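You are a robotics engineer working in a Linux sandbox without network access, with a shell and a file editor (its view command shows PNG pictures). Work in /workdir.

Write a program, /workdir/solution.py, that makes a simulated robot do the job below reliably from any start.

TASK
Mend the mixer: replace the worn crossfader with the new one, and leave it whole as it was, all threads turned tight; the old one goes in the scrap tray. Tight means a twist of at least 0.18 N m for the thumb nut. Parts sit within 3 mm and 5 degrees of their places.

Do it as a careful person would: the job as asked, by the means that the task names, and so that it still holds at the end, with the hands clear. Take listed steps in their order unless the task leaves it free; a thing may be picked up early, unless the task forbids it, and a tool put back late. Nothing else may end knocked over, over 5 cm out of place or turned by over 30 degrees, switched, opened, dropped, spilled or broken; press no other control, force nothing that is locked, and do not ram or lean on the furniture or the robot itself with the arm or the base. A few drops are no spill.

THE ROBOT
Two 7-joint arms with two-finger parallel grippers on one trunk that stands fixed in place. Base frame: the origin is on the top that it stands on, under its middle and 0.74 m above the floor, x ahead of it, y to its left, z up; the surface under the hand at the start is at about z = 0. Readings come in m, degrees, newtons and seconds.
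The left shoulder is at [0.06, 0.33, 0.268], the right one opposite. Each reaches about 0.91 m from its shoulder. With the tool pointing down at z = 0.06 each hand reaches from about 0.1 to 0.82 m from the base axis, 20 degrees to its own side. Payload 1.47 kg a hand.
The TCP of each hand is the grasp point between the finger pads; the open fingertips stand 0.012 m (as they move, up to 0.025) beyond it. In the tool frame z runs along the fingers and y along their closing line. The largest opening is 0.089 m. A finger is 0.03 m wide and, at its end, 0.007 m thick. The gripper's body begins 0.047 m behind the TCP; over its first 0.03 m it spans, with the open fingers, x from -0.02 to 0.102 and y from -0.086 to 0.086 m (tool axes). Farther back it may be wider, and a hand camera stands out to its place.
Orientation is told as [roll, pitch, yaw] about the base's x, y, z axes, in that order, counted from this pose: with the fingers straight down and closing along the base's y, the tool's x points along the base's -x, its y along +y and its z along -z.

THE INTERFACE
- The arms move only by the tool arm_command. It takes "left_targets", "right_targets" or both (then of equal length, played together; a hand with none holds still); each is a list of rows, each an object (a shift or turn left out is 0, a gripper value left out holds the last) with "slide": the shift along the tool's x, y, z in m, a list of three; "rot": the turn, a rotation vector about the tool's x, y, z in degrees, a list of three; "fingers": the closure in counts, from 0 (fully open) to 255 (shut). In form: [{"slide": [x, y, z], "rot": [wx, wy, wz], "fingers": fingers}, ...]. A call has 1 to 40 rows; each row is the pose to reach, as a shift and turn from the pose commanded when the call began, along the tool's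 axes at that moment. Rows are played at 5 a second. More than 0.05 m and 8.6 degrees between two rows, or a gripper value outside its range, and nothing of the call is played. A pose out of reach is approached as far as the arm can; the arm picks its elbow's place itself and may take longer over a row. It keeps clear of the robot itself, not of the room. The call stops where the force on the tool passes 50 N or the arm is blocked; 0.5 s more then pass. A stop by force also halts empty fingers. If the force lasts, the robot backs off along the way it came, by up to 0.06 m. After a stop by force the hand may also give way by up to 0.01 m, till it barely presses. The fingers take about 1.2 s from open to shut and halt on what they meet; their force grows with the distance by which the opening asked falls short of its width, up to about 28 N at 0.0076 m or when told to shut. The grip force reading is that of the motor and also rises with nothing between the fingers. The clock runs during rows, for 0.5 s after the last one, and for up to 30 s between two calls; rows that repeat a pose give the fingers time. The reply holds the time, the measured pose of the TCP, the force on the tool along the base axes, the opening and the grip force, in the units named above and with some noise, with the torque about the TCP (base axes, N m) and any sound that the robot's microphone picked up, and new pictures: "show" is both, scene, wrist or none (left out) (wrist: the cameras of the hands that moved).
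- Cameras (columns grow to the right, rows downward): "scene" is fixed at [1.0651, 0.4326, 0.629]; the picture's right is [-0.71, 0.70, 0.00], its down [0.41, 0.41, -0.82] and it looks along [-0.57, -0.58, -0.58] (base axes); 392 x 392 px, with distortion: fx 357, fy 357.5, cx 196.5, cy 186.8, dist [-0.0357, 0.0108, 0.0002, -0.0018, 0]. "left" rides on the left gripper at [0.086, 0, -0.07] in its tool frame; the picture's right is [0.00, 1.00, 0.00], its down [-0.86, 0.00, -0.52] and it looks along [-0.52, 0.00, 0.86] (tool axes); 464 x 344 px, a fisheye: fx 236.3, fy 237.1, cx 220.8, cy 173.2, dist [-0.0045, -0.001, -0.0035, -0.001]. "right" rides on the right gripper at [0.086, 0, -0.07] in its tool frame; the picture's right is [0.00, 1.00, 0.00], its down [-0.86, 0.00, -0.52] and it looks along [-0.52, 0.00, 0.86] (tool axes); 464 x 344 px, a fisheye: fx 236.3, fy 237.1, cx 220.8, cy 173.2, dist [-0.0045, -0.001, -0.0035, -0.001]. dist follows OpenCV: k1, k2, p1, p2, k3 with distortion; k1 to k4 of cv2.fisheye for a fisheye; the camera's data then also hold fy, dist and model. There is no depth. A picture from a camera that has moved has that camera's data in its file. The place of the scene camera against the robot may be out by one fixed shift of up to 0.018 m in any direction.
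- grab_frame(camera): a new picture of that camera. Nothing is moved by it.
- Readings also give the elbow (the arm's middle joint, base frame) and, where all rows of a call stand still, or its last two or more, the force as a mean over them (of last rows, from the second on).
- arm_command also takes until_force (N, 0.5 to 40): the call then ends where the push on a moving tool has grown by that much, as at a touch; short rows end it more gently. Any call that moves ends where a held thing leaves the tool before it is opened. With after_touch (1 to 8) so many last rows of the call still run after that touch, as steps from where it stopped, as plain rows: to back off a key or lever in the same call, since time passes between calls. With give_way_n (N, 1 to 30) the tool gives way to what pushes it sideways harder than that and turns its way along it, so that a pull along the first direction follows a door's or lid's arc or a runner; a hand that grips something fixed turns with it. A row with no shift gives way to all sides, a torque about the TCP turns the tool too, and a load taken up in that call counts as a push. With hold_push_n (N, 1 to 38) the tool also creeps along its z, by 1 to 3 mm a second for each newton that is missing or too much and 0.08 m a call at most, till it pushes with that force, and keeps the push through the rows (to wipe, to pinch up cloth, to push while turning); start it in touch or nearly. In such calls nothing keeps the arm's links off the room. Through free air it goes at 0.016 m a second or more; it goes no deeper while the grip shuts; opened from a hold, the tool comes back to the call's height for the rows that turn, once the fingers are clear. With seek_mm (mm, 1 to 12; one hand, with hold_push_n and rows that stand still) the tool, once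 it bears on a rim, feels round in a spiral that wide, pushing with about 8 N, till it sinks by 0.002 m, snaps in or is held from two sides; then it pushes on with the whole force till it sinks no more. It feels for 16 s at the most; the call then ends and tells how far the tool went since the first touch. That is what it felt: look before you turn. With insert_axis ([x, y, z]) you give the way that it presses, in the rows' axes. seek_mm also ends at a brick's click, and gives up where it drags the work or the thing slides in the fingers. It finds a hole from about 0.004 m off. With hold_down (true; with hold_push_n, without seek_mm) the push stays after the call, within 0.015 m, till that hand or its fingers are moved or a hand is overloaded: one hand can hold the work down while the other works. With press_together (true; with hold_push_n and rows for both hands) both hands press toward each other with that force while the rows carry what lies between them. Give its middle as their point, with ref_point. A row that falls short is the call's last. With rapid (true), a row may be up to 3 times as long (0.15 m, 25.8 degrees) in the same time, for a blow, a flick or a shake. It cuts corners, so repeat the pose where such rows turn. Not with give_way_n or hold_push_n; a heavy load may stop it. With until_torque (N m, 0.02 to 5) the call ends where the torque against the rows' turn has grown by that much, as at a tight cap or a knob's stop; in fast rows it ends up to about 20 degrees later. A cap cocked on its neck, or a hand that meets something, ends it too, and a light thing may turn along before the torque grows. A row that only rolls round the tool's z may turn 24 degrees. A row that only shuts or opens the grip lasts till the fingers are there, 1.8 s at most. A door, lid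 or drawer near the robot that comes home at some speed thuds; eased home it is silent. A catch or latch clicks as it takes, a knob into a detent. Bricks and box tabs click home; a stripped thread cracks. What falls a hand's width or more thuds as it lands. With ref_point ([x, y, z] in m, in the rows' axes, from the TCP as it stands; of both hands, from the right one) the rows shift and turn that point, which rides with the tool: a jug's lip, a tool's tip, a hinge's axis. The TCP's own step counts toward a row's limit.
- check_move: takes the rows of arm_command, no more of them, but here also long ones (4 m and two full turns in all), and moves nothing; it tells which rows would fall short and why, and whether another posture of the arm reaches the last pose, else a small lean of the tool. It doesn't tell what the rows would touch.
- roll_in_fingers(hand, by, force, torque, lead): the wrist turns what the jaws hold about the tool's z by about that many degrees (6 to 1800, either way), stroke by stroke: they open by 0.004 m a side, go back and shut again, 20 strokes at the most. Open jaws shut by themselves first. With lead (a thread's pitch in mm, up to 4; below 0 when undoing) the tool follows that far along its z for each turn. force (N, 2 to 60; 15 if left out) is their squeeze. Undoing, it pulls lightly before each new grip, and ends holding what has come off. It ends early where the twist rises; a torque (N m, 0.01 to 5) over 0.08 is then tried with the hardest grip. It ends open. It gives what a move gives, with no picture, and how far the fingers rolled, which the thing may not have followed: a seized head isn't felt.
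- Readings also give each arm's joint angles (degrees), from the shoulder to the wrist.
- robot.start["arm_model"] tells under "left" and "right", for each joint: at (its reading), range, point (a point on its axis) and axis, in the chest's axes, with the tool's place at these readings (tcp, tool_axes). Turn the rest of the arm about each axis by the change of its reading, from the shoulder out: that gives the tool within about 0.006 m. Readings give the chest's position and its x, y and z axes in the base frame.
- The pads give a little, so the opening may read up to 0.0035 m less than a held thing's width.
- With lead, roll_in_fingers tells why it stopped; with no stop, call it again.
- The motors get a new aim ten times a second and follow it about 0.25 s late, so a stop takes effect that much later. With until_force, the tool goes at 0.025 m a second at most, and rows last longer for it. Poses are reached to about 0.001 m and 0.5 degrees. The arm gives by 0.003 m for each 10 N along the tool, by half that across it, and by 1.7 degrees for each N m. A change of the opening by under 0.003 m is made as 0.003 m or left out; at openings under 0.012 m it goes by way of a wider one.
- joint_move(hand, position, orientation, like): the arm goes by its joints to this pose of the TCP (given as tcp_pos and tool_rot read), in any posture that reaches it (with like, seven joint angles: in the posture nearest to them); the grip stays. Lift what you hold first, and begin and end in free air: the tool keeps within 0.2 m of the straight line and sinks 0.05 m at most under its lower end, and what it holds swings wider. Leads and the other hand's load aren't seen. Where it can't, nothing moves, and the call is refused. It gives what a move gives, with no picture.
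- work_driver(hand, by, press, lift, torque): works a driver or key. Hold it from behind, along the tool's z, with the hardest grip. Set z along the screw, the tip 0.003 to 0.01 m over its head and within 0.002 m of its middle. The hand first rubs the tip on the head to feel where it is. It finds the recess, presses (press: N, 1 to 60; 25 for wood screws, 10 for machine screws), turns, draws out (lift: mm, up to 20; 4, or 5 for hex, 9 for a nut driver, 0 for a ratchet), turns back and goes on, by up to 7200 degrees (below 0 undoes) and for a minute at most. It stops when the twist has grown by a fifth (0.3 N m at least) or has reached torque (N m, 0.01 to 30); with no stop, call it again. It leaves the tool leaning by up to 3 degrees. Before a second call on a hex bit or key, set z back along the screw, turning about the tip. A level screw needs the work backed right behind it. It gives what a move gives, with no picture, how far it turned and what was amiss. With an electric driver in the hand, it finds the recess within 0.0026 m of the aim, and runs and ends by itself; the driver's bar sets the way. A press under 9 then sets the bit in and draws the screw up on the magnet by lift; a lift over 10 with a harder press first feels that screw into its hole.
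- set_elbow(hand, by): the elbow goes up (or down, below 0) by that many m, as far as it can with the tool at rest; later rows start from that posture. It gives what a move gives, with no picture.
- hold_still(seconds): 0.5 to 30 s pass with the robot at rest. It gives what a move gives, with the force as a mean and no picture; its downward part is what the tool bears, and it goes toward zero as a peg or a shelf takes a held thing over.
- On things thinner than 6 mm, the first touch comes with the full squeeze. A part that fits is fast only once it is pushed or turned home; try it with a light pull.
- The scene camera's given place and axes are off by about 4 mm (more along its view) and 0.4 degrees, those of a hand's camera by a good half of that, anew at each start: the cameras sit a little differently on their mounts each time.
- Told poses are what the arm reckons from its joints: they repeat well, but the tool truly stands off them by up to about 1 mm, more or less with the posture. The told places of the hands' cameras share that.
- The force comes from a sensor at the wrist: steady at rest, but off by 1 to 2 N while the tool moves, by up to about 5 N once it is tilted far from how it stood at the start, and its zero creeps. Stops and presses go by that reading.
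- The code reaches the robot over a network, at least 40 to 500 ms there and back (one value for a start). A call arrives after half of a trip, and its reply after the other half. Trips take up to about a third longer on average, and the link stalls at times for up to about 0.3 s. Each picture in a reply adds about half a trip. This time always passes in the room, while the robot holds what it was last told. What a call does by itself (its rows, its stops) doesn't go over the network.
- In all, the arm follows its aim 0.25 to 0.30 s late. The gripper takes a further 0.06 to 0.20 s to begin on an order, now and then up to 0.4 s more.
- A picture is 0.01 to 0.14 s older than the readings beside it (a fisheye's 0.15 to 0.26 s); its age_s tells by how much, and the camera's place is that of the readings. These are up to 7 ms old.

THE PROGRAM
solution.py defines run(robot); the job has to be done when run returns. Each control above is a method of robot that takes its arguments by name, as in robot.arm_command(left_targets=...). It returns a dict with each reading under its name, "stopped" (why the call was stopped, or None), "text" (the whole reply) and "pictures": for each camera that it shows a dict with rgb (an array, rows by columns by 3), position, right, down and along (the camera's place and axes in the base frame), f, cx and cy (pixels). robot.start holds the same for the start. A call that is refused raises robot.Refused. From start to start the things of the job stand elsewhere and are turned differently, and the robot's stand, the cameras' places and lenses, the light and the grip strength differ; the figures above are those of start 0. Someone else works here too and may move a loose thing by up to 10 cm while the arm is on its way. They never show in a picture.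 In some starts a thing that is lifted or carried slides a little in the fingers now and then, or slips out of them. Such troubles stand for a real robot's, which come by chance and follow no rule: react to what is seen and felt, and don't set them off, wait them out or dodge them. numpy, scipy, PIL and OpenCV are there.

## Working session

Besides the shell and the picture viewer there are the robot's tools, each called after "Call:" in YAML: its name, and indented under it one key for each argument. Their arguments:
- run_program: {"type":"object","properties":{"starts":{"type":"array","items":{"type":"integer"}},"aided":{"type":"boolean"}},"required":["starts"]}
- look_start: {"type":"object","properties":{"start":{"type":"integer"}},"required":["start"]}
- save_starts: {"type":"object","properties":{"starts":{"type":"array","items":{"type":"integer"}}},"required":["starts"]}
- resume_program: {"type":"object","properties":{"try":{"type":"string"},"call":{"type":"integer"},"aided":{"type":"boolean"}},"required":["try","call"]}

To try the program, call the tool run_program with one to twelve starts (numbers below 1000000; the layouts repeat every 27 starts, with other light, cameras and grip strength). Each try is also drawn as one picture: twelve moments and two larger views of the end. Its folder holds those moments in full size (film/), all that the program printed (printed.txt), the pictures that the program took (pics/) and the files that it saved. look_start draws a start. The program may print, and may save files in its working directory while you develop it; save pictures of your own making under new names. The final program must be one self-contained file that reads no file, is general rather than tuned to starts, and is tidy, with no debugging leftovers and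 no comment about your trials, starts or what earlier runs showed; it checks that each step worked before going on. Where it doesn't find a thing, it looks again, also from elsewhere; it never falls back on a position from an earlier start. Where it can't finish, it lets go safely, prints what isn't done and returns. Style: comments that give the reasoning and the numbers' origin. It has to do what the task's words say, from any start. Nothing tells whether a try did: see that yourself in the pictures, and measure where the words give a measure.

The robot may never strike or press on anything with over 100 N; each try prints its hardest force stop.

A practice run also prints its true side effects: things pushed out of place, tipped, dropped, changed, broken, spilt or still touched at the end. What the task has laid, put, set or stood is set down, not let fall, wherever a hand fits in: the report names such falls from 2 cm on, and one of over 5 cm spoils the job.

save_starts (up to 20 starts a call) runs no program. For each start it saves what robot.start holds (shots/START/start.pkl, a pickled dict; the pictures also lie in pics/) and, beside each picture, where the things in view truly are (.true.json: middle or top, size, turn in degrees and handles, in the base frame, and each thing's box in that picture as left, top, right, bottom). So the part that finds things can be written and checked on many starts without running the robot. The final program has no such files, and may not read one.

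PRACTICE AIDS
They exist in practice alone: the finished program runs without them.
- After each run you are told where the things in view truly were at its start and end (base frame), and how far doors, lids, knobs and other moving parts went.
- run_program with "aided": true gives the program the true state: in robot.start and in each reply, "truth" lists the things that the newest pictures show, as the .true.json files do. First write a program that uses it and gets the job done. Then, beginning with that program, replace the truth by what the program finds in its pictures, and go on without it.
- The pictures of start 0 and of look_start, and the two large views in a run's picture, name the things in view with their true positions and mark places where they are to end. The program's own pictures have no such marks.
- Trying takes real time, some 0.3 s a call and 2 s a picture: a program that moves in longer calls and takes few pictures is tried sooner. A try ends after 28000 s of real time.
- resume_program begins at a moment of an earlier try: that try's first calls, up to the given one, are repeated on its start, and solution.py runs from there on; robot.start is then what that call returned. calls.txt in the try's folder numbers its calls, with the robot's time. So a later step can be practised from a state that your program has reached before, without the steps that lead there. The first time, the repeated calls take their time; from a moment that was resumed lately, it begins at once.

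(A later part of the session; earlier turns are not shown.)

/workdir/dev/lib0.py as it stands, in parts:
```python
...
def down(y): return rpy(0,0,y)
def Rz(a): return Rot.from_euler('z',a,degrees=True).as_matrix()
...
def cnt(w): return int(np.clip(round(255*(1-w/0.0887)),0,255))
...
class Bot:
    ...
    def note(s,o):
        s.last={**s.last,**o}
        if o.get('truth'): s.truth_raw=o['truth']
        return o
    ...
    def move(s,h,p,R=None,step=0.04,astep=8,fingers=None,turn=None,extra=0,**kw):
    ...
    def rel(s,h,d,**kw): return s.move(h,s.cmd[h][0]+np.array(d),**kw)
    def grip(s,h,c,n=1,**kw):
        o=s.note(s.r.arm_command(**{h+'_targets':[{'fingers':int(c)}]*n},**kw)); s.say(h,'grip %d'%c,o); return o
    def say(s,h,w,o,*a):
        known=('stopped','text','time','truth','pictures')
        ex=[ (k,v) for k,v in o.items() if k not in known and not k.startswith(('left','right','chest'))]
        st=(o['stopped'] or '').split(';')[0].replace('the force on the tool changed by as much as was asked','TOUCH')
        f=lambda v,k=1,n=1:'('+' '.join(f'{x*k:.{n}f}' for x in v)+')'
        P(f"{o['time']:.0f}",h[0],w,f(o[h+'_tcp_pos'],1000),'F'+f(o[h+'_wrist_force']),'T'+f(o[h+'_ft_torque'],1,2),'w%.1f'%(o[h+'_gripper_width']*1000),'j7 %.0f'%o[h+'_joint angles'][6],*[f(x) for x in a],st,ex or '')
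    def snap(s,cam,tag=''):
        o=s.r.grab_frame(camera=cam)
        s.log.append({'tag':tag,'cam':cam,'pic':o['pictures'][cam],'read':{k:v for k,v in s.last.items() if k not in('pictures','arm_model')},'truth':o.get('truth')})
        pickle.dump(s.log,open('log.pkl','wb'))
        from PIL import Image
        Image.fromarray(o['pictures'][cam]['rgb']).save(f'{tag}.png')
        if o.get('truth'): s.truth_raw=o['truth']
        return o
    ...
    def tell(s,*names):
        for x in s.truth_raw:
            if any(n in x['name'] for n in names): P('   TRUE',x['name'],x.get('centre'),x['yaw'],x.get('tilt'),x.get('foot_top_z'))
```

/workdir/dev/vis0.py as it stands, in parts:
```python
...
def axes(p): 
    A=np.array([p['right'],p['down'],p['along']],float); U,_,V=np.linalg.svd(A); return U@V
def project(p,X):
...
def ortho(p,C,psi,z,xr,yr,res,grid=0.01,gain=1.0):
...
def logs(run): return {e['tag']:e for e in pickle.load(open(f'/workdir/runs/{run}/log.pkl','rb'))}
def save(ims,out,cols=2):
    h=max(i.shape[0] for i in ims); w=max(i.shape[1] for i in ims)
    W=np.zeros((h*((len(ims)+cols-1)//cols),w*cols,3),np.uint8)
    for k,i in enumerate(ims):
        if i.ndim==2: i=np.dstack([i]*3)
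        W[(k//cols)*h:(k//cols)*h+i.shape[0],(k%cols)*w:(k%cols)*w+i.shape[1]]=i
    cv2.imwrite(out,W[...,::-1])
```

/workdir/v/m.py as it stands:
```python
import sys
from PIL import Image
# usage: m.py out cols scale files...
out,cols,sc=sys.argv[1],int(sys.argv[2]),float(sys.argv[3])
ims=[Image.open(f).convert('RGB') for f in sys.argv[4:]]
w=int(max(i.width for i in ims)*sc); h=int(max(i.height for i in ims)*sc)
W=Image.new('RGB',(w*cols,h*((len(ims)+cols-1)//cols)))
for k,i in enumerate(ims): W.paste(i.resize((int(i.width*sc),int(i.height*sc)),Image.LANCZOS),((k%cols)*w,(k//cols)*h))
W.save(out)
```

View /workdir/v/a.png

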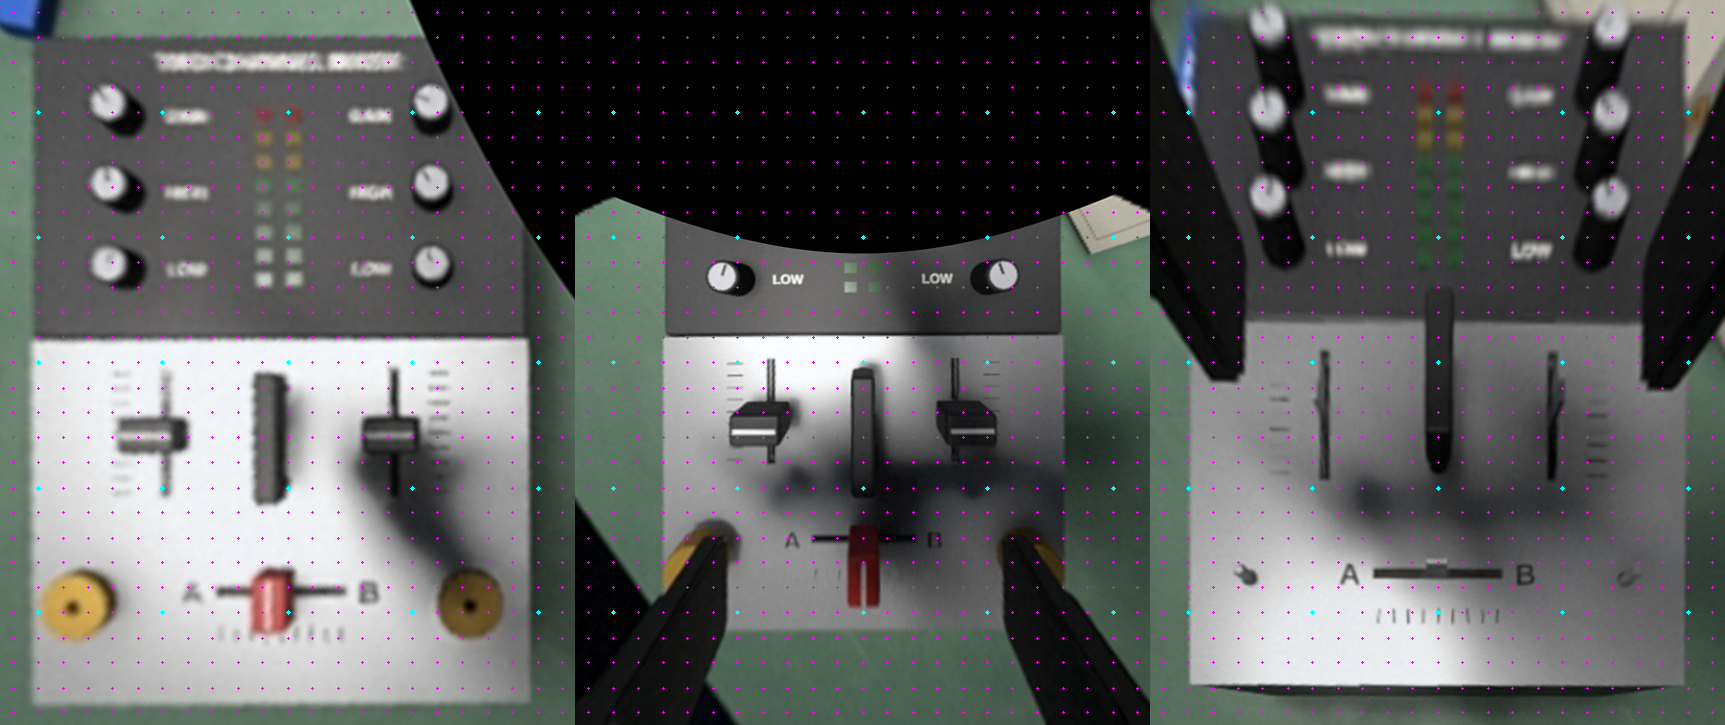

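```bash
cd /workdir; sed -i "s/not k.startswith(('left','right','chest'))/not k.startswith(('left','right','chest','stopped'))/" dev/lib0.py; cat > dev/e4.py <<'E'
def run(robot):
    b=Bot(robot); h='left'
    psi=144.6; C=np.array([0.597,0.0945,0]); M=lambda x,y,z: C+Rz(psi)@[x,y,z]
    Y=psi+90
    b.move(h,M(0,-0.038,0.14),down(Y),fingers=cnt(0.03))
    b.move(h,M(0,-0.038,0.108),step=0.01,until_force=5); b.grip(h,255); b.snap(h,'pgrip')
    for j in range(4): b.rel(h,[0,0,0.002])
    b.rel(h,[0,0,0.04],step=0.01); b.note(robot.hold_still(seconds=1)); b.say(h,'hold',b.last); b.snap(h,'pheld'); b.snap('scene','pheld_s'); b.tell('plate','mixer')
    Q=np.array([0.41,0.43,0.16])
    b.move(h,Q,step=0.025); b.move(h,[Q[0],Q[1],0.05],step=0.025)
    b.move(h,[Q[0],Q[1],0.025],step=0.002,until_force=5)
    b.grip(h,cnt(0.03)); b.rel(h,[0,0,0.06]); b.snap(h,'pput'); b.tell('plate')
    b.move(h,Q)
    b.move(h,M(0,0,0.20),fingers=0); b.snap(h,'in_hi')
    b.move(h,M(0,-0.03,0.13)); b.snap(h,'in_mid')
    b.move(h,M(0,-0.09,0.13),down(Y-90)); b.snap(h,'in_side')
    b.move(h,M(0,-0.09,0.13),down(Y-180)); b.snap(h,'in_rear')
    b.move(h,M(0,-0.09,0.13),down(Y-90),fingers=cnt(0.034))
    b.move(h,M(0,-0.09,0.078),step=0.01,until_force=5); b.grip(h,255); b.snap(h,'wgrip'); b.snap('scene','wgrip_s')
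    for j in range(12): b.rel(h,[0,0,0.002])
    b.rel(h,[0,0,0.05]); b.snap(h,'wheld'); b.tell('crossfader','mixer')
    Q=np.array([0.55,0.52,0.16])
    b.move(h,Q); b.move(h,[Q[0],Q[1],0.05])
    b.move(h,[Q[0],Q[1],0.025],step=0.002,until_force=3)
    b.grip(h,cnt(0.06)); b.rel(h,[0,0,0.06]); b.snap(h,'wput'); b.tell('worn')
    b.move(h,Q,down(Y))
    b.move(h,M(0,0,0.20),fingers=0); b.snap(h,'em_hi')
    b.move(h,M(0,-0.02,0.12)); b.snap(h,'em_mid')
    b.move(h,M(0,-0.09,0.12),down(Y-90)); b.snap(h,'em_side')
    b.move(h,M(0,-0.09,0.12),down(Y-180)); b.snap(h,'em_rear')
    b.move(h,M(0,-0.09,0.12),down(Y-90),fingers=255)
    for x,y in [(0,-0.09),(0.024,-0.075),(0,-0.1335),(0,0.04)]:
        b.move(h,M(x,y,0.12)); b.move(h,M(x,y,0.05),step=0.002*1.0 if 0 else 0.003,until_force=3); b.move(h,M(x,y,0.12))
    b.move(h,M(0,-0.09,0.2),fingers=0)
E
cat dev/lib0.py dev/e4.py > solution.py; tail -1 runs/006_start0/calls.txt
```

```text
187 408.1 s grab_frame
```

Call:
resume_program:
  try: "006_start0"
  call: 187
  aided: true

```text
start 0: the program ran to its end; ended at 525 s after 75 calls; force stops 0; side effects: none; picture: runs/007_start0/film.png
truly, at the start (base frame, m): scratch mixer middle [0.598, 0.094, 0.045], turned 144.0 degrees; fader plate middle [0.634, 0.144, 0.085], turned 144.0 degrees; new crossfader middle [0.584, -0.149, 0.009], turned -137.0 degrees; thumb nut middle [0.713, 0.124, 0.082], turned 144.0 degrees; thumb nut middle [0.59, 0.213, 0.082], turned 144.0 degrees; channel fader cap middle [0.65, 0.088, 0.086], turned 144.0 degrees; channel fader cap middle [0.576, 0.142, 0.086], turned 144.0 degrees; crossfader cap middle [0.651, 0.167, 0.086], turned 144.0 degrees; scrap top [0.55, -0.31, 0.004], turned 90.0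 degrees; leaflet middle [0.294, -0.051, 0.133], turned 83.0 degrees; scrap tray middle [0.55, -0.31, 0.015], turned 90.0 degrees
truly, at the end (base frame, m): scratch mixer middle [0.596, 0.096, 0.045], turned 145.0 degrees; fader plate middle [0.424, 0.449, 0.013], turned 145.0 degrees; new crossfader middle [0.584, -0.149, 0.009], turned -137.0 degrees; thumb nut middle [0.6, 0.42, 0.008], turned -22.0 degrees; thumb nut middle [0.66, 0.42, 0.008], turned -23.0 degrees; channel fader cap middle [0.611, 0.361, 0.009], turned 144.0 degrees; channel fader cap middle [0.56, 0.36, 0.009], turned 145.0 degrees; crossfader cap middle [0.66, 0.361, 0.009], turned 144.0 degrees; worn crossfader middle [0.549, 0.521, 0.024], turned 145.0 degrees; scrap top [0.55, -0.31, 0.004], turned 90.0 degrees; leaflet middle [0.294, -0.051, 0.133], turned 83.0 degrees; scrap tray middle [0.55, -0.31, 0.015], turned 90.0 degrees
```

```bash
cd /workdir; P=runs/007_start0; cut -c1-150 $P/log.txt | sed 's/(\S* \S* \S*) (\S* \S* \S*)  $//' | head -80;  python3 v/m.py v/a.png 3 1.15 $P/pheld.png $P/pput.png $P/in_hi.png $P/in_mid.png $P/in_side.png $P/wheld.png $P/wput.png $P/em_mid.png $P/em_side.png
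```

```text
410 l move (618.8 126.0 139.7) F(-0.2 0.0 0.0) T(0.01 -0.01 0.01) w30.5 j7 70 
412 l move (619.3 125.9 108.0) F(-0.2 0.2 0.3) T(-0.02 -0.01 0.01) w30.5 j7 70 
414 l grip 255 (619.3 125.9 108.0) F(-0.1 -0.1 0.2) T(-0.04 -0.09 0.00) w10.0 j7 70  
415 l move (619.3 126.2 109.1) F(-0.2 0.2 -1.5) T(-0.04 -0.01 0.01) w10.0 j7 70 
416 l move (619.3 126.1 111.4) F(-0.1 -0.2 -1.9) T(0.02 0.01 0.00) w10.0 j7 70 
417 l move (619.1 126.0 112.9) F(-0.2 -0.2 -2.1) T(0.01 -0.01 0.00) w10.0 j7 70 
418 l move (619.4 125.8 115.9) F(-0.2 0.1 -1.8) T(-0.04 0.00 0.01) w10.0 j7 70 
420 l move (619.0 125.9 155.9) F(-0.3 -0.1 -2.2) T(0.01 -0.01 0.00) w10.0 j7 70 
421 l hold (619.1 125.8 155.9) F(-0.2 0.3 -2.1) T(-0.06 0.01 0.01) w10.0 j7 70  [('taken', ''), ('arm_model', {'left': {'at': [38.01, -20.53, -15.3, 1
   TRUE scratch mixer [0.597, 0.094, 0.045] 145.0 0 [0.0, 0.09]
   TRUE fader plate [0.633, 0.144, 0.133] 145.0 0 [0.12, 0.146]
426 l move (409.4 430.3 160.2) F(0.1 0.0 -1.7) T(-0.02 0.03 0.01) w10.0 j7 47 
428 l move (410.2 430.9 50.5) F(0.2 0.2 -1.6) T(-0.04 0.03 0.02) w10.0 j7 38 
431 l move (410.0 430.2 36.6) F(-0.1 0.3 -1.8) T(-0.06 0.00 0.01) w10.0 j7 35 (0.0 0.2 11.6) (0.0 0.0 -0.1) stopped in row 10 (left hand): TOUCH 
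432 l grip 169 (410.2 430.3 36.6) F(-0.3 0.0 0.2) T(0.02 -0.03 0.02) w29.5 j7 35  
433 l move (409.8 430.2 96.2) F(-0.2 0.0 -0.1) T(0.02 -0.03 0.02) w29.5 j7 44 
   TRUE fader plate [0.424, 0.449, 0.013] 145.0 0 [0.0, 0.027]
435 l move (409.7 430.2 159.3) F(0.1 0.1 0.5) T(0.00 0.00 0.02) w29.5 j7 47 
438 l move (598.5 95.0 199.8) F(0.3 0.0 0.2) T(0.02 0.04 0.01) w88.5 j7 75 
439 l move (615.1 119.5 128.6) F(-0.1 0.3 -0.1) T(-0.03 -0.01 0.01) w88.5 j7 72 
443 l move (649.9 168.7 128.9) F(-0.3 -0.1 0.1) T(0.02 -0.04 0.01) w88.5 j7 -18 
447 l move (650.0 168.7 129.0) F(0.3 0.1 -0.2) T(0.00 0.05 0.01) w88.5 j7 -102 
450 l move (650.1 168.4 129.4) F(0.1 0.1 0.1) T(0.01 0.03 0.01) w33.5 j7 -18 
453 l move (650.0 168.6 77.4) F(0.1 0.1 0.2) T(-0.01 0.01 0.02) w33.5 j7 -18 
455 l grip 255 (649.3 167.6 77.5) F(-2.1 -1.9 0.6) T(0.00 0.04 0.00) w18.0 j7 -18  
457 l move (649.3 167.6 77.5) F(-0.4 -2.2 -3.7) T(-0.09 0.03 -0.02) w18.0 j7 -18 
458 l move (649.3 167.6 77.5) F(1.2 -2.8 -7.2) T(-0.10 -0.02 -0.02) w18.0 j7 -18 
459 l move (649.0 168.0 77.5) F(2.3 -2.9 -9.9) T(-0.14 -0.12 0.00) w18.0 j7 -18 
460 l move (648.2 168.9 78.6) F(2.3 -2.8 -11.4) T(-0.08 -0.09 0.13) w18.0 j7 -18 
461 l move (648.1 169.0 79.1) F(1.8 -2.2 -12.2) T(-0.07 -0.01 0.14) w18.0 j7 -18 
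462 l move (647.9 168.8 80.6) F(1.3 -2.7 -12.4) T(-0.04 -0.06 0.15) w18.0 j7 -18 
463 l move (647.4 168.7 83.0) F(0.8 -2.6 -12.5) T(-0.06 -0.04 0.15) w18.0 j7 -18 
464 l move (648.2 169.5 85.7) F(-1.1 0.9 -4.3) T(-0.06 -0.09 0.04) w18.0 j7 -18 (-0.9 1.6 -8.3) (0.0 0.4 0.6)  [('heard', 'pop')]
465 l move (649.8 168.6 95.2) F(-0.2 -0.1 -0.4) T(0.03 -0.03 0.01) w18.0 j7 -18 
466 l move (649.9 168.4 97.0) F(0.1 0.0 -0.1) T(0.01 0.01 0.01) w18.0 j7 -18 
467 l move (649.8 168.8 99.9) F(0.0 0.1 -0.4) T(0.01 0.00 0.02) w18.0 j7 -18 
468 l move (649.7 168.7 101.6) F(-0.1 0.2 -0.3) T(0.00 -0.02 0.01) w18.0 j7 -18 
469 l move (649.9 168.9 151.4) F(-0.3 0.0 -0.5) T(0.02 -0.03 0.01) w18.0 j7 -18 
   TRUE scratch mixer [0.596, 0.096, 0.045] 145.0 0 [0.0, 0.09]
   TRUE new crossfader [0.584, -0.149, 0.009] -137.0 90 [0.0, 0.018]
   TRUE crossfader cap [0.66, 0.361, 0.009] 144.0 0 [0.0, 0.017]
   TRUE worn crossfader [0.65, 0.169, 0.137] 145.0 1 [0.113, 0.161]
473 l move (550.4 519.8 159.7) F(0.0 0.1 -0.2) T(0.00 0.00 0.01) w18.0 j7 -58 
475 l move (549.8 520.0 49.9) F(0.0 0.5 -0.2) T(-0.05 0.01 0.01) w18.0 j7 -59 
478 l move (550.2 520.1 38.6) F(-0.1 0.3 0.9) T(-0.03 -0.05 0.02) w18.0 j7 -59 (0.2 0.1 13.6) (-0.1 -0.2 0.2) stopped in row 9 (left hand): TOUCH 
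480 l grip 83 (549.7 520.9 38.3) F(-0.1 0.0 0.3) T(0.01 -0.02 0.02) w59.5 j7 -59  
481 l move (549.6 520.3 97.5) F(-0.1 0.2 -0.1) T(-0.02 0.00 0.01) w59.5 j7 -58 
   TRUE worn crossfader [0.549, 0.521, 0.024] 145.0 0 [0.0, 0.047]
485 l move (550.0 519.7 160.4) F(-0.3 0.3 0.0) T(-0.02 -0.04 0.01) w59.5 j7 30 
488 l move (597.4 94.7 198.2) F(0.2 0.3 -0.1) T(-0.03 0.03 0.01) w88.5 j7 78 
490 l move (608.4 111.0 119.0) F(-0.1 0.3 0.2) T(-0.04 -0.01 0.00) w88.5 j7 76 
493 l move (649.0 168.7 118.9) F(-0.1 0.1 0.1) T(0.00 0.00 0.01) w88.5 j7 -15 
497 l move (648.9 167.2 118.5) F(0.2 0.1 -0.1) T(0.01 0.04 0.01) w88.5 j7 -98 
500 l move (648.7 167.5 118.4) F(0.0 0.0 0.1) T(0.02 0.00 0.01) w0.0 j7 -15 
502 l move (648.8 167.7 118.3) F(0.0 -0.2 0.0) T(0.04 0.00 0.01) w0.0 j7 -15 
506 l move (649.4 168.3 70.3) F(-0.3 0.1 0.8) T(0.03 0.02 0.02) w0.0 j7 -15 (0.3 0.4 20.3) (0.1 0.4 -0.1) stopped in row 19 (left hand): TOUCH 
507 l move (647.9 167.3 120.1) F(0.2 0.3 -0.2) T(-0.02 0.04 0.02) w0.0 j7 -15 
508 l move (619.6 169.4 119.2) F(0.0 0.1 -0.1) T(0.01 0.02 0.01) w0.0 j7 -15 
512 l move (620.5 169.5 84.0) F(-0.2 0.1 0.6) T(0.01 0.02 0.02) w0.0 j7 -14 (-0.4 -0.0 34.0) (0.0 -0.1 -0.0) stopped in row 14 (left hand): TOUCH 
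513 l move (619.9 170.0 119.6) F(-0.2 0.0 -0.1) T(0.02 -0.02 0.01) w0.0 j7 -15 
514 l move (674.0 203.4 120.2) F(-0.2 0.1 0.2) T(0.00 -0.02 0.01) w0.0 j7 -19 
517 l move (674.2 202.9 96.3) F(-0.5 -0.1 0.9) T(0.05 -0.03 0.02) w0.0 j7 -19 (-0.1 -0.4 46.3) (-0.1 -0.1 0.0) stopped in row 11 (left hand): TOUCH 
518 l move (674.5 204.0 120.1) F(0.0 -0.2 0.1) T(0.05 0.00 0.01) w0.0 j7 -19 
520 l move (573.7 63.0 119.3) F(-0.1 -0.1 -0.1) T(0.03 0.00 0.01) w0.0 j7 -2 
523 l move (574.3 61.8 98.8) F(-0.6 0.3 0.9) T(0.02 -0.02 0.01) w0.0 j7 -2 (0.5 -0.1 48.8) (0.0 0.0 0.0) stopped in row 9 (left hand): TOUCH 
524 l move (573.2 62.2 118.8) F(-0.1 0.0 0.0) T(0.03 -0.01 0.01) w0.0 j7 -3 
525 l move (647.9 167.6 200.6) F(0.0 -0.3 0.0) T(0.05 0.01 0.02) w87.5 j7 -16 
```

View /workdir/v/a.png

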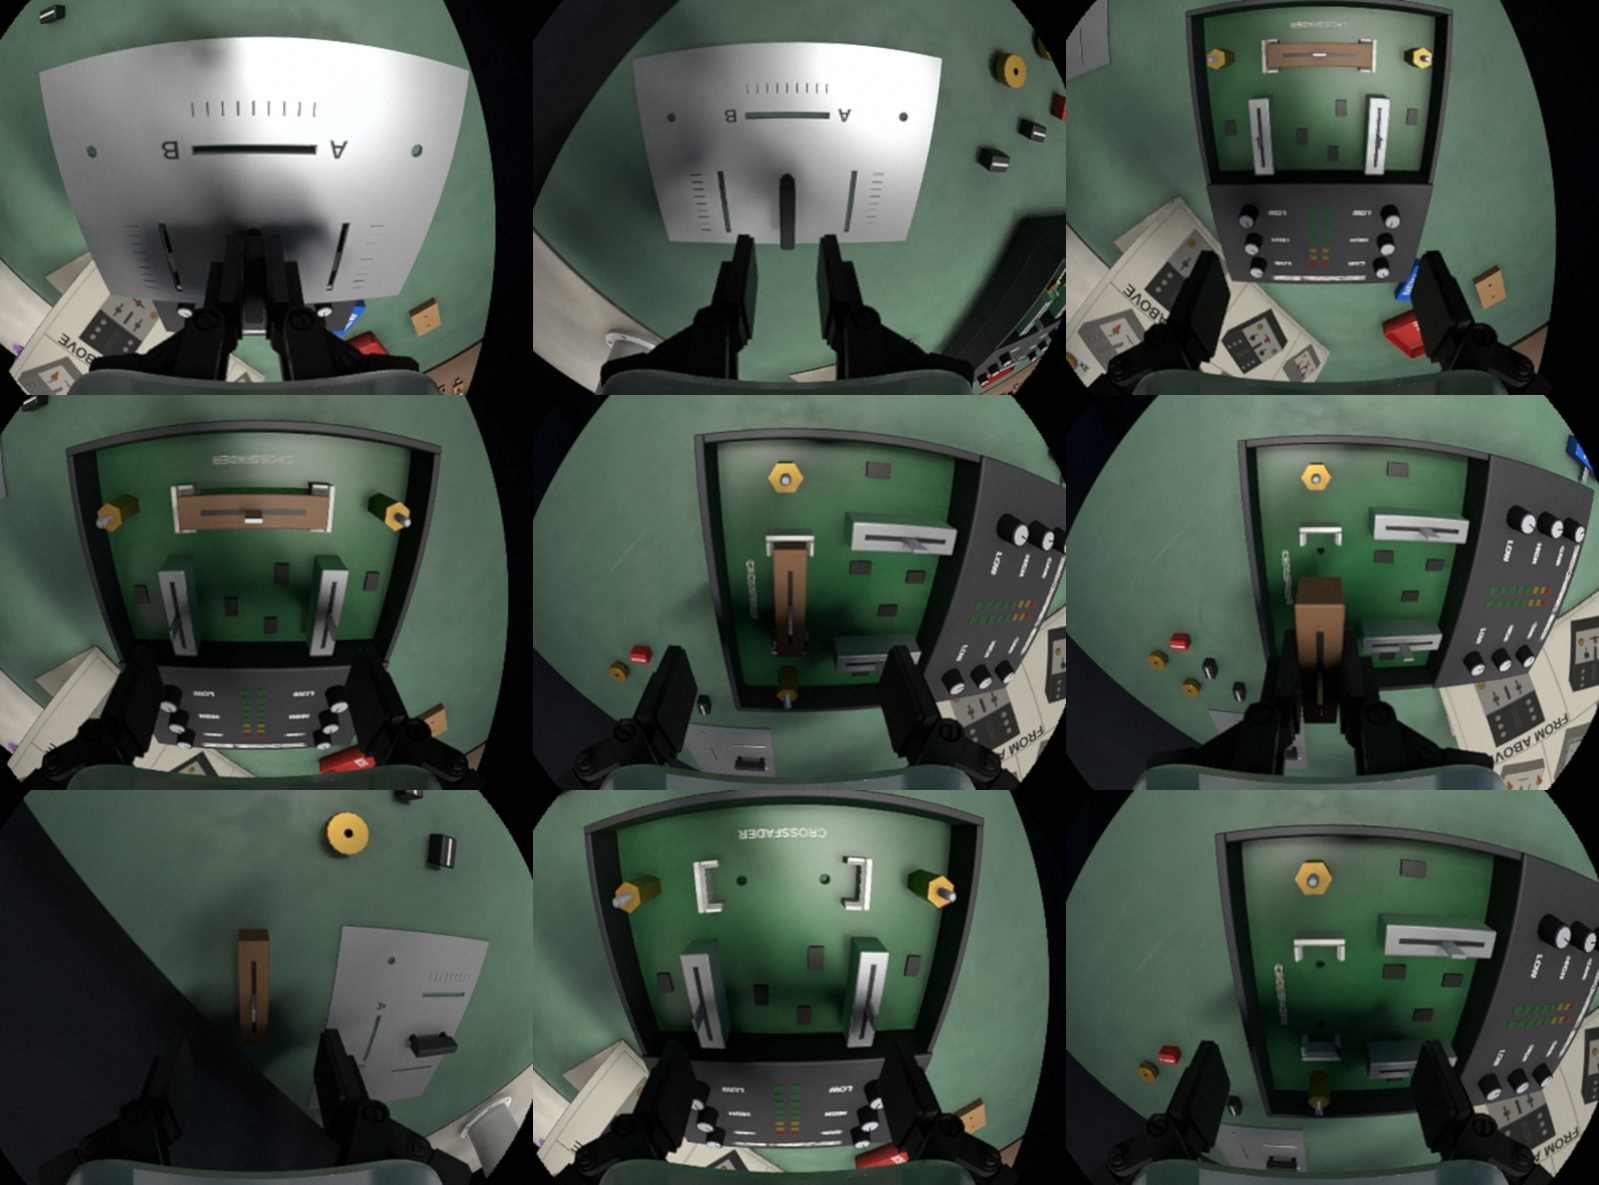

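```bash
cd /workdir; cat > dev/fit0.py <<'E'
from vis0 import *
from scipy.optimize import least_squares
def corrected(p,c):
    A=axes(p); q=dict(p); q['position']=np.array(p['position'])+A.T@c[:3]
    A=Rot.from_rotvec(c[3:6]).as_matrix().T@A; q['right'],q['down'],q['along']=A; return q
def poly(pts,z,sign,step=.004,skip=(),trim=.0015):
    out=[]
    pts=np.array(pts,float)
    for i,(a,b) in enumerate(zip(pts,np.roll(pts,-1,0))):
        if i in skip: continue
        L=np.linalg.norm(b-a); t=(b-a)/L; n=max(1,int((L-2*trim)/step))
        for k in range(n):
            p=a+t*(trim+(L-2*trim)*(k+.5)/n); out.append([*p,z,t[1],-t[0],0,sign])
    return np.array(out)
def rect(cx,cy,sx,sy,z,sign,**k): return poly([(cx-sx/2,cy-sy/2),(cx+sx/2,cy-sy/2),(cx+sx/2,cy+sy/2),(cx-sx/2,cy+sy/2)],z,sign,**k)
def circ(cx,cy,r,z,sign,n=12):
    a=np.arange(n)*2*np.pi/n; return np.c_[cx+r*np.cos(a),cy+r*np.sin(a),np.full(n,z),np.cos(a),np.sin(a),np.zeros(n),np.full(n,sign)]
def world(E,m): return E[:,:3]@Rz(m[2]).T+[m[0],m[1],0], E[:,3:6]@Rz(m[2]).T
def search(p,g,X,N,sign,r):
    T=np.cross([0,0,1.],N); uv=project(p,X); t=project(p,X+T*1e-4)-uv; t/=np.linalg.norm(t,axis=1)[:,None]
    n=np.c_[t[:,1],-t[:,0]]; n*=np.sign(np.sum(n*(project(p,X+N*1e-4)-uv),1))[:,None]
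    o=np.arange(-r-1.5,r+1.6,.5); prof=0
    for k in(-1,0,1):
        q=(uv[:,None]+o[None,:,None]*n[:,None]+k*t[:,None]).astype(np.float32); prof=prof+cv2.remap(g,q[...,0],q[...,1],cv2.INTER_LINEAR,borderMode=cv2.BORDER_REPLICATE)/3
    d=(prof[:,:-4]-prof[:,4:])*sign[:,None]; o=o[2:-2]; m=(prof[:,:-4]+prof[:,4:])/2+20
    k=np.argmax(d[:,1:-1]*np.exp(-.5*(o[1:-1]/r)**2),1)+1; i=np.arange(len(k))
    a,b,c=d[i,k-1],d[i,k],d[i,k+1]; off=o[k]+.5*np.clip(.5*(a-c)/np.minimum(a-2*b+c,-1e-6),-1,1)
    ok=(b>=a)&(b>=c)&(b/m[i,k]>.15)&(uv[:,0]>8)&(uv[:,0]<455)&(uv[:,1]>8)&(uv[:,1]<300)
    return uv+n*off[:,None],n,ok
def gray(p): return cv2.GaussianBlur(p['rgb'].astype(np.float32).mean(2),(0,0),.6)
def draw(p,X,sc=3,ok=None):
    im=cv2.resize((255*(p['rgb']/255.)**.7).astype(np.uint8),None,fx=sc,fy=sc,interpolation=cv2.INTER_CUBIC)
    for k,(u,v) in enumerate(project(p,X)): cv2.circle(im,(int((u+.5)*sc*16-8),int((v+.5)*sc*16-8)),20,(255,0,255) if ok is None or ok[k] else (0,255,255),-1,cv2.LINE_AA,4)
    return im
E
cat > v/t.py <<'E'
import sys; sys.path.insert(0,'/workdir/dev')
from fit0 import *
L=logs('004_start0'); L5=logs('005_start0'); L6=logs('006_start0')
V=[(L[k]['pic'],0) for k in['hi','mid','low','low90']]+[(L5['over']['pic'],0)]+[(L5[k]['pic'],1) for k in['nocaps','nut']]+[(L6[k]['pic'],2) for k in['held0','held1','nonuts','off0','off1']]
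E=rect(0,-.062,.2,.146,.075,1)
x=np.r_[np.zeros(6),.598,.094,144,.597,.0945,144.6,.597,.0945,144.6]
for r in[12,8,5,3,2,2]:
    obs=[]
    for p,k in V:
        X,N=world(E,x[6+3*k:9+3*k]); obs.append(search(corrected(p,x),gray(p),X,N,E[:,6],r))
    def res(x):
        o=[]
        for (p,k),(q,n,ok) in zip(V,obs):
            X,_=world(E,x[6+3*k:9+3*k]); o.append(np.sum((project(corrected(p,x),X)-q)*n,1)[ok])
        return np.concatenate(o)
    s=least_squares(res,x,loss='cauchy',f_scale=max(.3,r/6),x_scale='jac'); x=s.x
    print(r,np.round(x[:3]*1000,2),np.round(np.degrees(x[3:6]),2),np.round(x[6:],4),np.median(abs(s.fun)),len(s.fun))
e=0
for (p,k),(q,n,ok) in zip(V,obs): print(ok.sum(),np.round(np.percentile(abs(s.fun[e:e+ok.sum()]),[50,80]),2)); e+=ok.sum()
np.save('dev/cal0.npy',x)
c=lambda e:corrected(e['pic'],x)
a=[ortho(c(L['hi']),x[6:8],x[8],.075,(-.11,.11),(-.14,.14),.0004),
ortho(c(L['low90']),x[6:8],x[8],.075,(-.11,.11),(-.14,.14),.0004),
ortho(c(L6['nonuts']),x[12:14],x[14],.075,(-.11,.11),(-.14,.14),.0004)]
save(a,'v/a.png',3)
E
python3 v/t.py
```

```text
12 [ 0.08 -2.82 -3.11] [ 0.18 -0.1   0.06] [5.974000e-01 9.310000e-02 1.441098e+02 5.963000e-01 9.380000e-02
 1.447631e+02 5.962000e-01 9.420000e-02 1.448506e+02] 0.3046867559589679 1443
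8 [ 0.   -2.89 -3.08] [ 0.17 -0.08  0.03] [5.974000e-01 9.310000e-02 1.441618e+02 5.964000e-01 9.380000e-02
 1.447900e+02 5.963000e-01 9.410000e-02 1.448930e+02] 0.27754864953365 1514
5 [ 0.01 -2.95 -3.04] [ 0.16 -0.06  0.01] [5.974000e-01 9.310000e-02 1.441717e+02 5.964000e-01 9.380000e-02
 1.448193e+02 5.964000e-01 9.410000e-02 1.448937e+02] 0.2506818188738774 1427
3 [ 0.01 -3.03 -3.01] [ 0.14 -0.05 -0.  ] [5.974000e-01 9.310000e-02 1.441800e+02 5.965000e-01 9.380000e-02
 1.448407e+02 5.964000e-01 9.410000e-02 1.449122e+02] 0.20865976574397727 1313
2 [ 0.06 -3.05 -2.98] [ 0.14 -0.07 -0.02] [5.974000e-01 9.320000e-02 1.441893e+02 5.965000e-01 9.380000e-02
 1.448453e+02 5.964000e-01 9.410000e-02 1.449174e+02] 0.1644496404623337 1170
2 [ 0.05 -3.11 -2.96] [ 0.12 -0.07 -0.02] [5.974000e-01 9.320000e-02 1.441917e+02 5.965000e-01 9.380000e-02
 1.448477e+02 5.964000e-01 9.410000e-02 1.449236e+02] 0.16035679443909 1177
138 [0.35 0.44]
136 [0.27 0.57]
97 [0.08 0.27]
98 [0.13 0.25]
116 [0.12 0.24]
119 [0.15 0.35]
91 [0.12 0.36]
89 [0.12 1.04]
81 [0.09 0.19]
88 [0.51 1.13]
64 [0.12 0.22]
60 [0.34 0.63]
```

View /workdir/v/a.png

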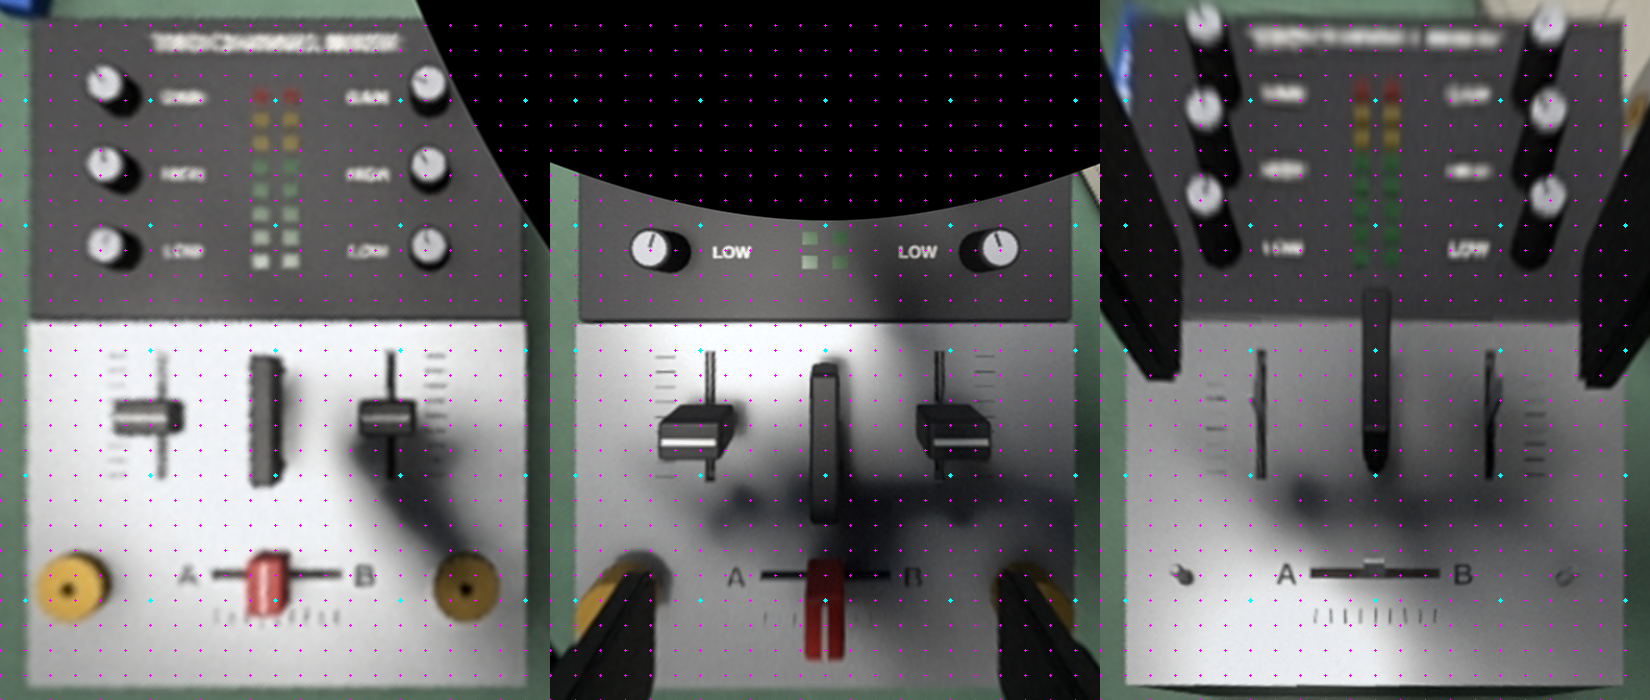

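```bash
cd /workdir; cat > v/t.py <<'E'
import sys; sys.path.insert(0,'/workdir/dev')
from fit0 import *
x=np.load('dev/cal0.npy')
L=logs('004_start0'); L5=logs('005_start0'); L6=logs('006_start0'); L7=logs('007_start0')
c=lambda e:corrected(e['pic'],x)
def free(name,V,f,d0,rs=(6,4,3,2,2)):
    d=np.array(d0,float)/1000
    for r in rs:
        E0=f(d); n0=len(E0)
        obs=[search(p,gray(p),*world(E0,m),E0[:,6],r) for p,m in V]
        def res(d):
            E=f(d); assert len(E)==n0
            return np.concatenate([np.sum((project(p,world(E,m)[0])-q)*n,1)[ok] for (p,m),(q,n,ok) in zip(V,obs)])
        s=least_squares(res,d,loss='cauchy',f_scale=max(.3,r/6),x_scale=1e-3); d=s.x
    print(name,np.round(d*1000,2),'med',np.round(np.median(abs(s.fun)),2),len(s.fun)); return d
def R(cx,cy,sx,sy,z,sign,nx,ny):
    o=[]
    for s in(-1,1):
        for k in range(nx): o.append([cx+sx*.85*((k+.5)/nx-.5),cy+s*sy/2,z,0,s,0,sign])
        for k in range(ny): o.append([cx+s*sx/2,cy+sy*.85*((k+.5)/ny-.5),z,s,0,0,sign])
    return np.array(o)
V0=[(c(L[k]),x[6:9]) for k in['hi','mid','low','low90']]+[(c(L5['over']),x[6:9])]
V2=[(c(L6[k]),x[12:15]) for k in['held0','held1','nonuts','off0','off1']]+[(c(L5['nocaps']),x[9:12])]
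knobs=lambda d:np.vstack([circ(s*d[0],d[1]+k*d[2],d[3],d[4],1) for s in(-1,1) for k in range(3)])
kd=free('knobs x,y0,dy,r,z',V0+V2,knobs,[62,40,31,6.5,92])
free('xslot cx,cy,sx,sy',V2,lambda d:R(*d,.075,-1,10,1),[0,-90,52,3.5])
free('cslot cx,cy,sx,sy',V2,lambda d:np.vstack([R(s*d[0],*d[1:],.075,-1,1,10) for s in(-1,1)]),[46,-26,3.5,52])
free('handle',V0+V2,lambda d:R(*d,-1,1,8),[0,-28,10,52,99])
free('panel',V0+V2,lambda d:R(*d,-1,30,20)[np.abs(R(*d,-1,30,20)[:,4]+1)>.1],[0,73,198,122,75])
# open mixer pose from the knobs
def pose(V,E,m):
    m=np.array(m)
    for r in(6,4,2,2):
        obs=[search(p,gray(p),*world(E,m),E[:,6],r) for p in V]
        s=least_squares(lambda m:np.concatenate([np.sum((project(p,world(E,m)[0])-q)*n,1)[ok] for p,(q,n,ok) in zip(V,obs)]),m,loss='cauchy',f_scale=.4,x_scale='jac'); m=s.x
    print('pose',m,np.median(abs(s.fun))); return m
Vi=[c(L7[k]) for k in['in_hi','in_mid','in_side','in_rear']]; Ve=[c(L7[k]) for k in['em_hi','em_mid','em_side','em_rear']]
mi=pose(Vi,knobs(kd),x[12:15]); me=pose(Ve,knobs(kd),x[12:15]+[-.001,.001,0])
mi=x[12:15]
VI=[(p,mi) for p in Vi]; VE=[(p,me) for p in Ve]
hexa=lambda d:np.vstack([poly([(s*d[0]+d[2]*np.cos(a),d[1]+d[2]*np.sin(a)) for a in np.arange(6)*np.pi/3],d[3],1,step=1,trim=0) for s in(-1,1)])
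free('hex x,y,r,z',VI+VE,hexa,[76,-92,7,72])
free('chan',VI+VE,lambda d:np.vstack([R(s*d[0],*d[1:],1,2,10) for s in(-1,1)]),[46,-26,14,64,68])
free('holes',VE,lambda d:np.vstack([circ(s*d[0],d[1],d[2],d[3],-1,8) for s in(-1,1)]),[24,-90,2.5,46])
free('worn',VI,lambda d:R(*d,1,10,0),[0,-90,76,18,67])
np.save('dev/me.npy',me)
a=[ortho(Ve[1],me,me[2],.060,(-.11,.11),(-.14,.02),.00028,gain=1.4),ortho(Ve[2],me,me[2],.060,(-.11,.11),(-.14,.02),.00028,gain=1.4),
ortho(Ve[1],me,me[2],.072,(-.11,.11),(-.14,.02),.00028,gain=1.4),ortho(Vi[1],mi,mi[2],.068,(-.11,.11),(-.14,.02),.00028,gain=1.4)]
save(a,'v/a.png',2)
E
python3 v/t.py
```

```text
knobs x,y0,dy,r,z [61.75 39.39 30.88  6.09 90.02] med 0.19 362
xslot cx,cy,sx,sy [-8.000e-02 -9.001e+01  5.143e+01  3.740e+00] med 0.24 89
cslot cx,cy,sx,sy [ 45.67 -26.46   3.84  51.84] med 0.19 121
handle [  0.16 -27.3    9.86  49.85  97.49] med 0.37 102
panel [-4.0000e-02  7.2990e+01  1.9932e+02  1.2175e+02  7.3810e+01] med 0.14 230
pose [5.96253422e-01 9.35915240e-02 1.44776596e+02] 0.17126205286144688
pose [5.95705532e-01 9.46592337e-02 1.45164599e+02] 0.15082984138347225
hex x,y,r,z [ 75.86 -91.92   8.88  72.6 ] med 0.33 63
chan [ 45.92 -26.04  15.5   63.59  68.69] med 0.24 265
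holes [ 22.09 -90.22   2.5   46.8 ] med 0.33 46
worn [ 46.44 -90.14 127.82  16.    79.96] med 0.0 4
```

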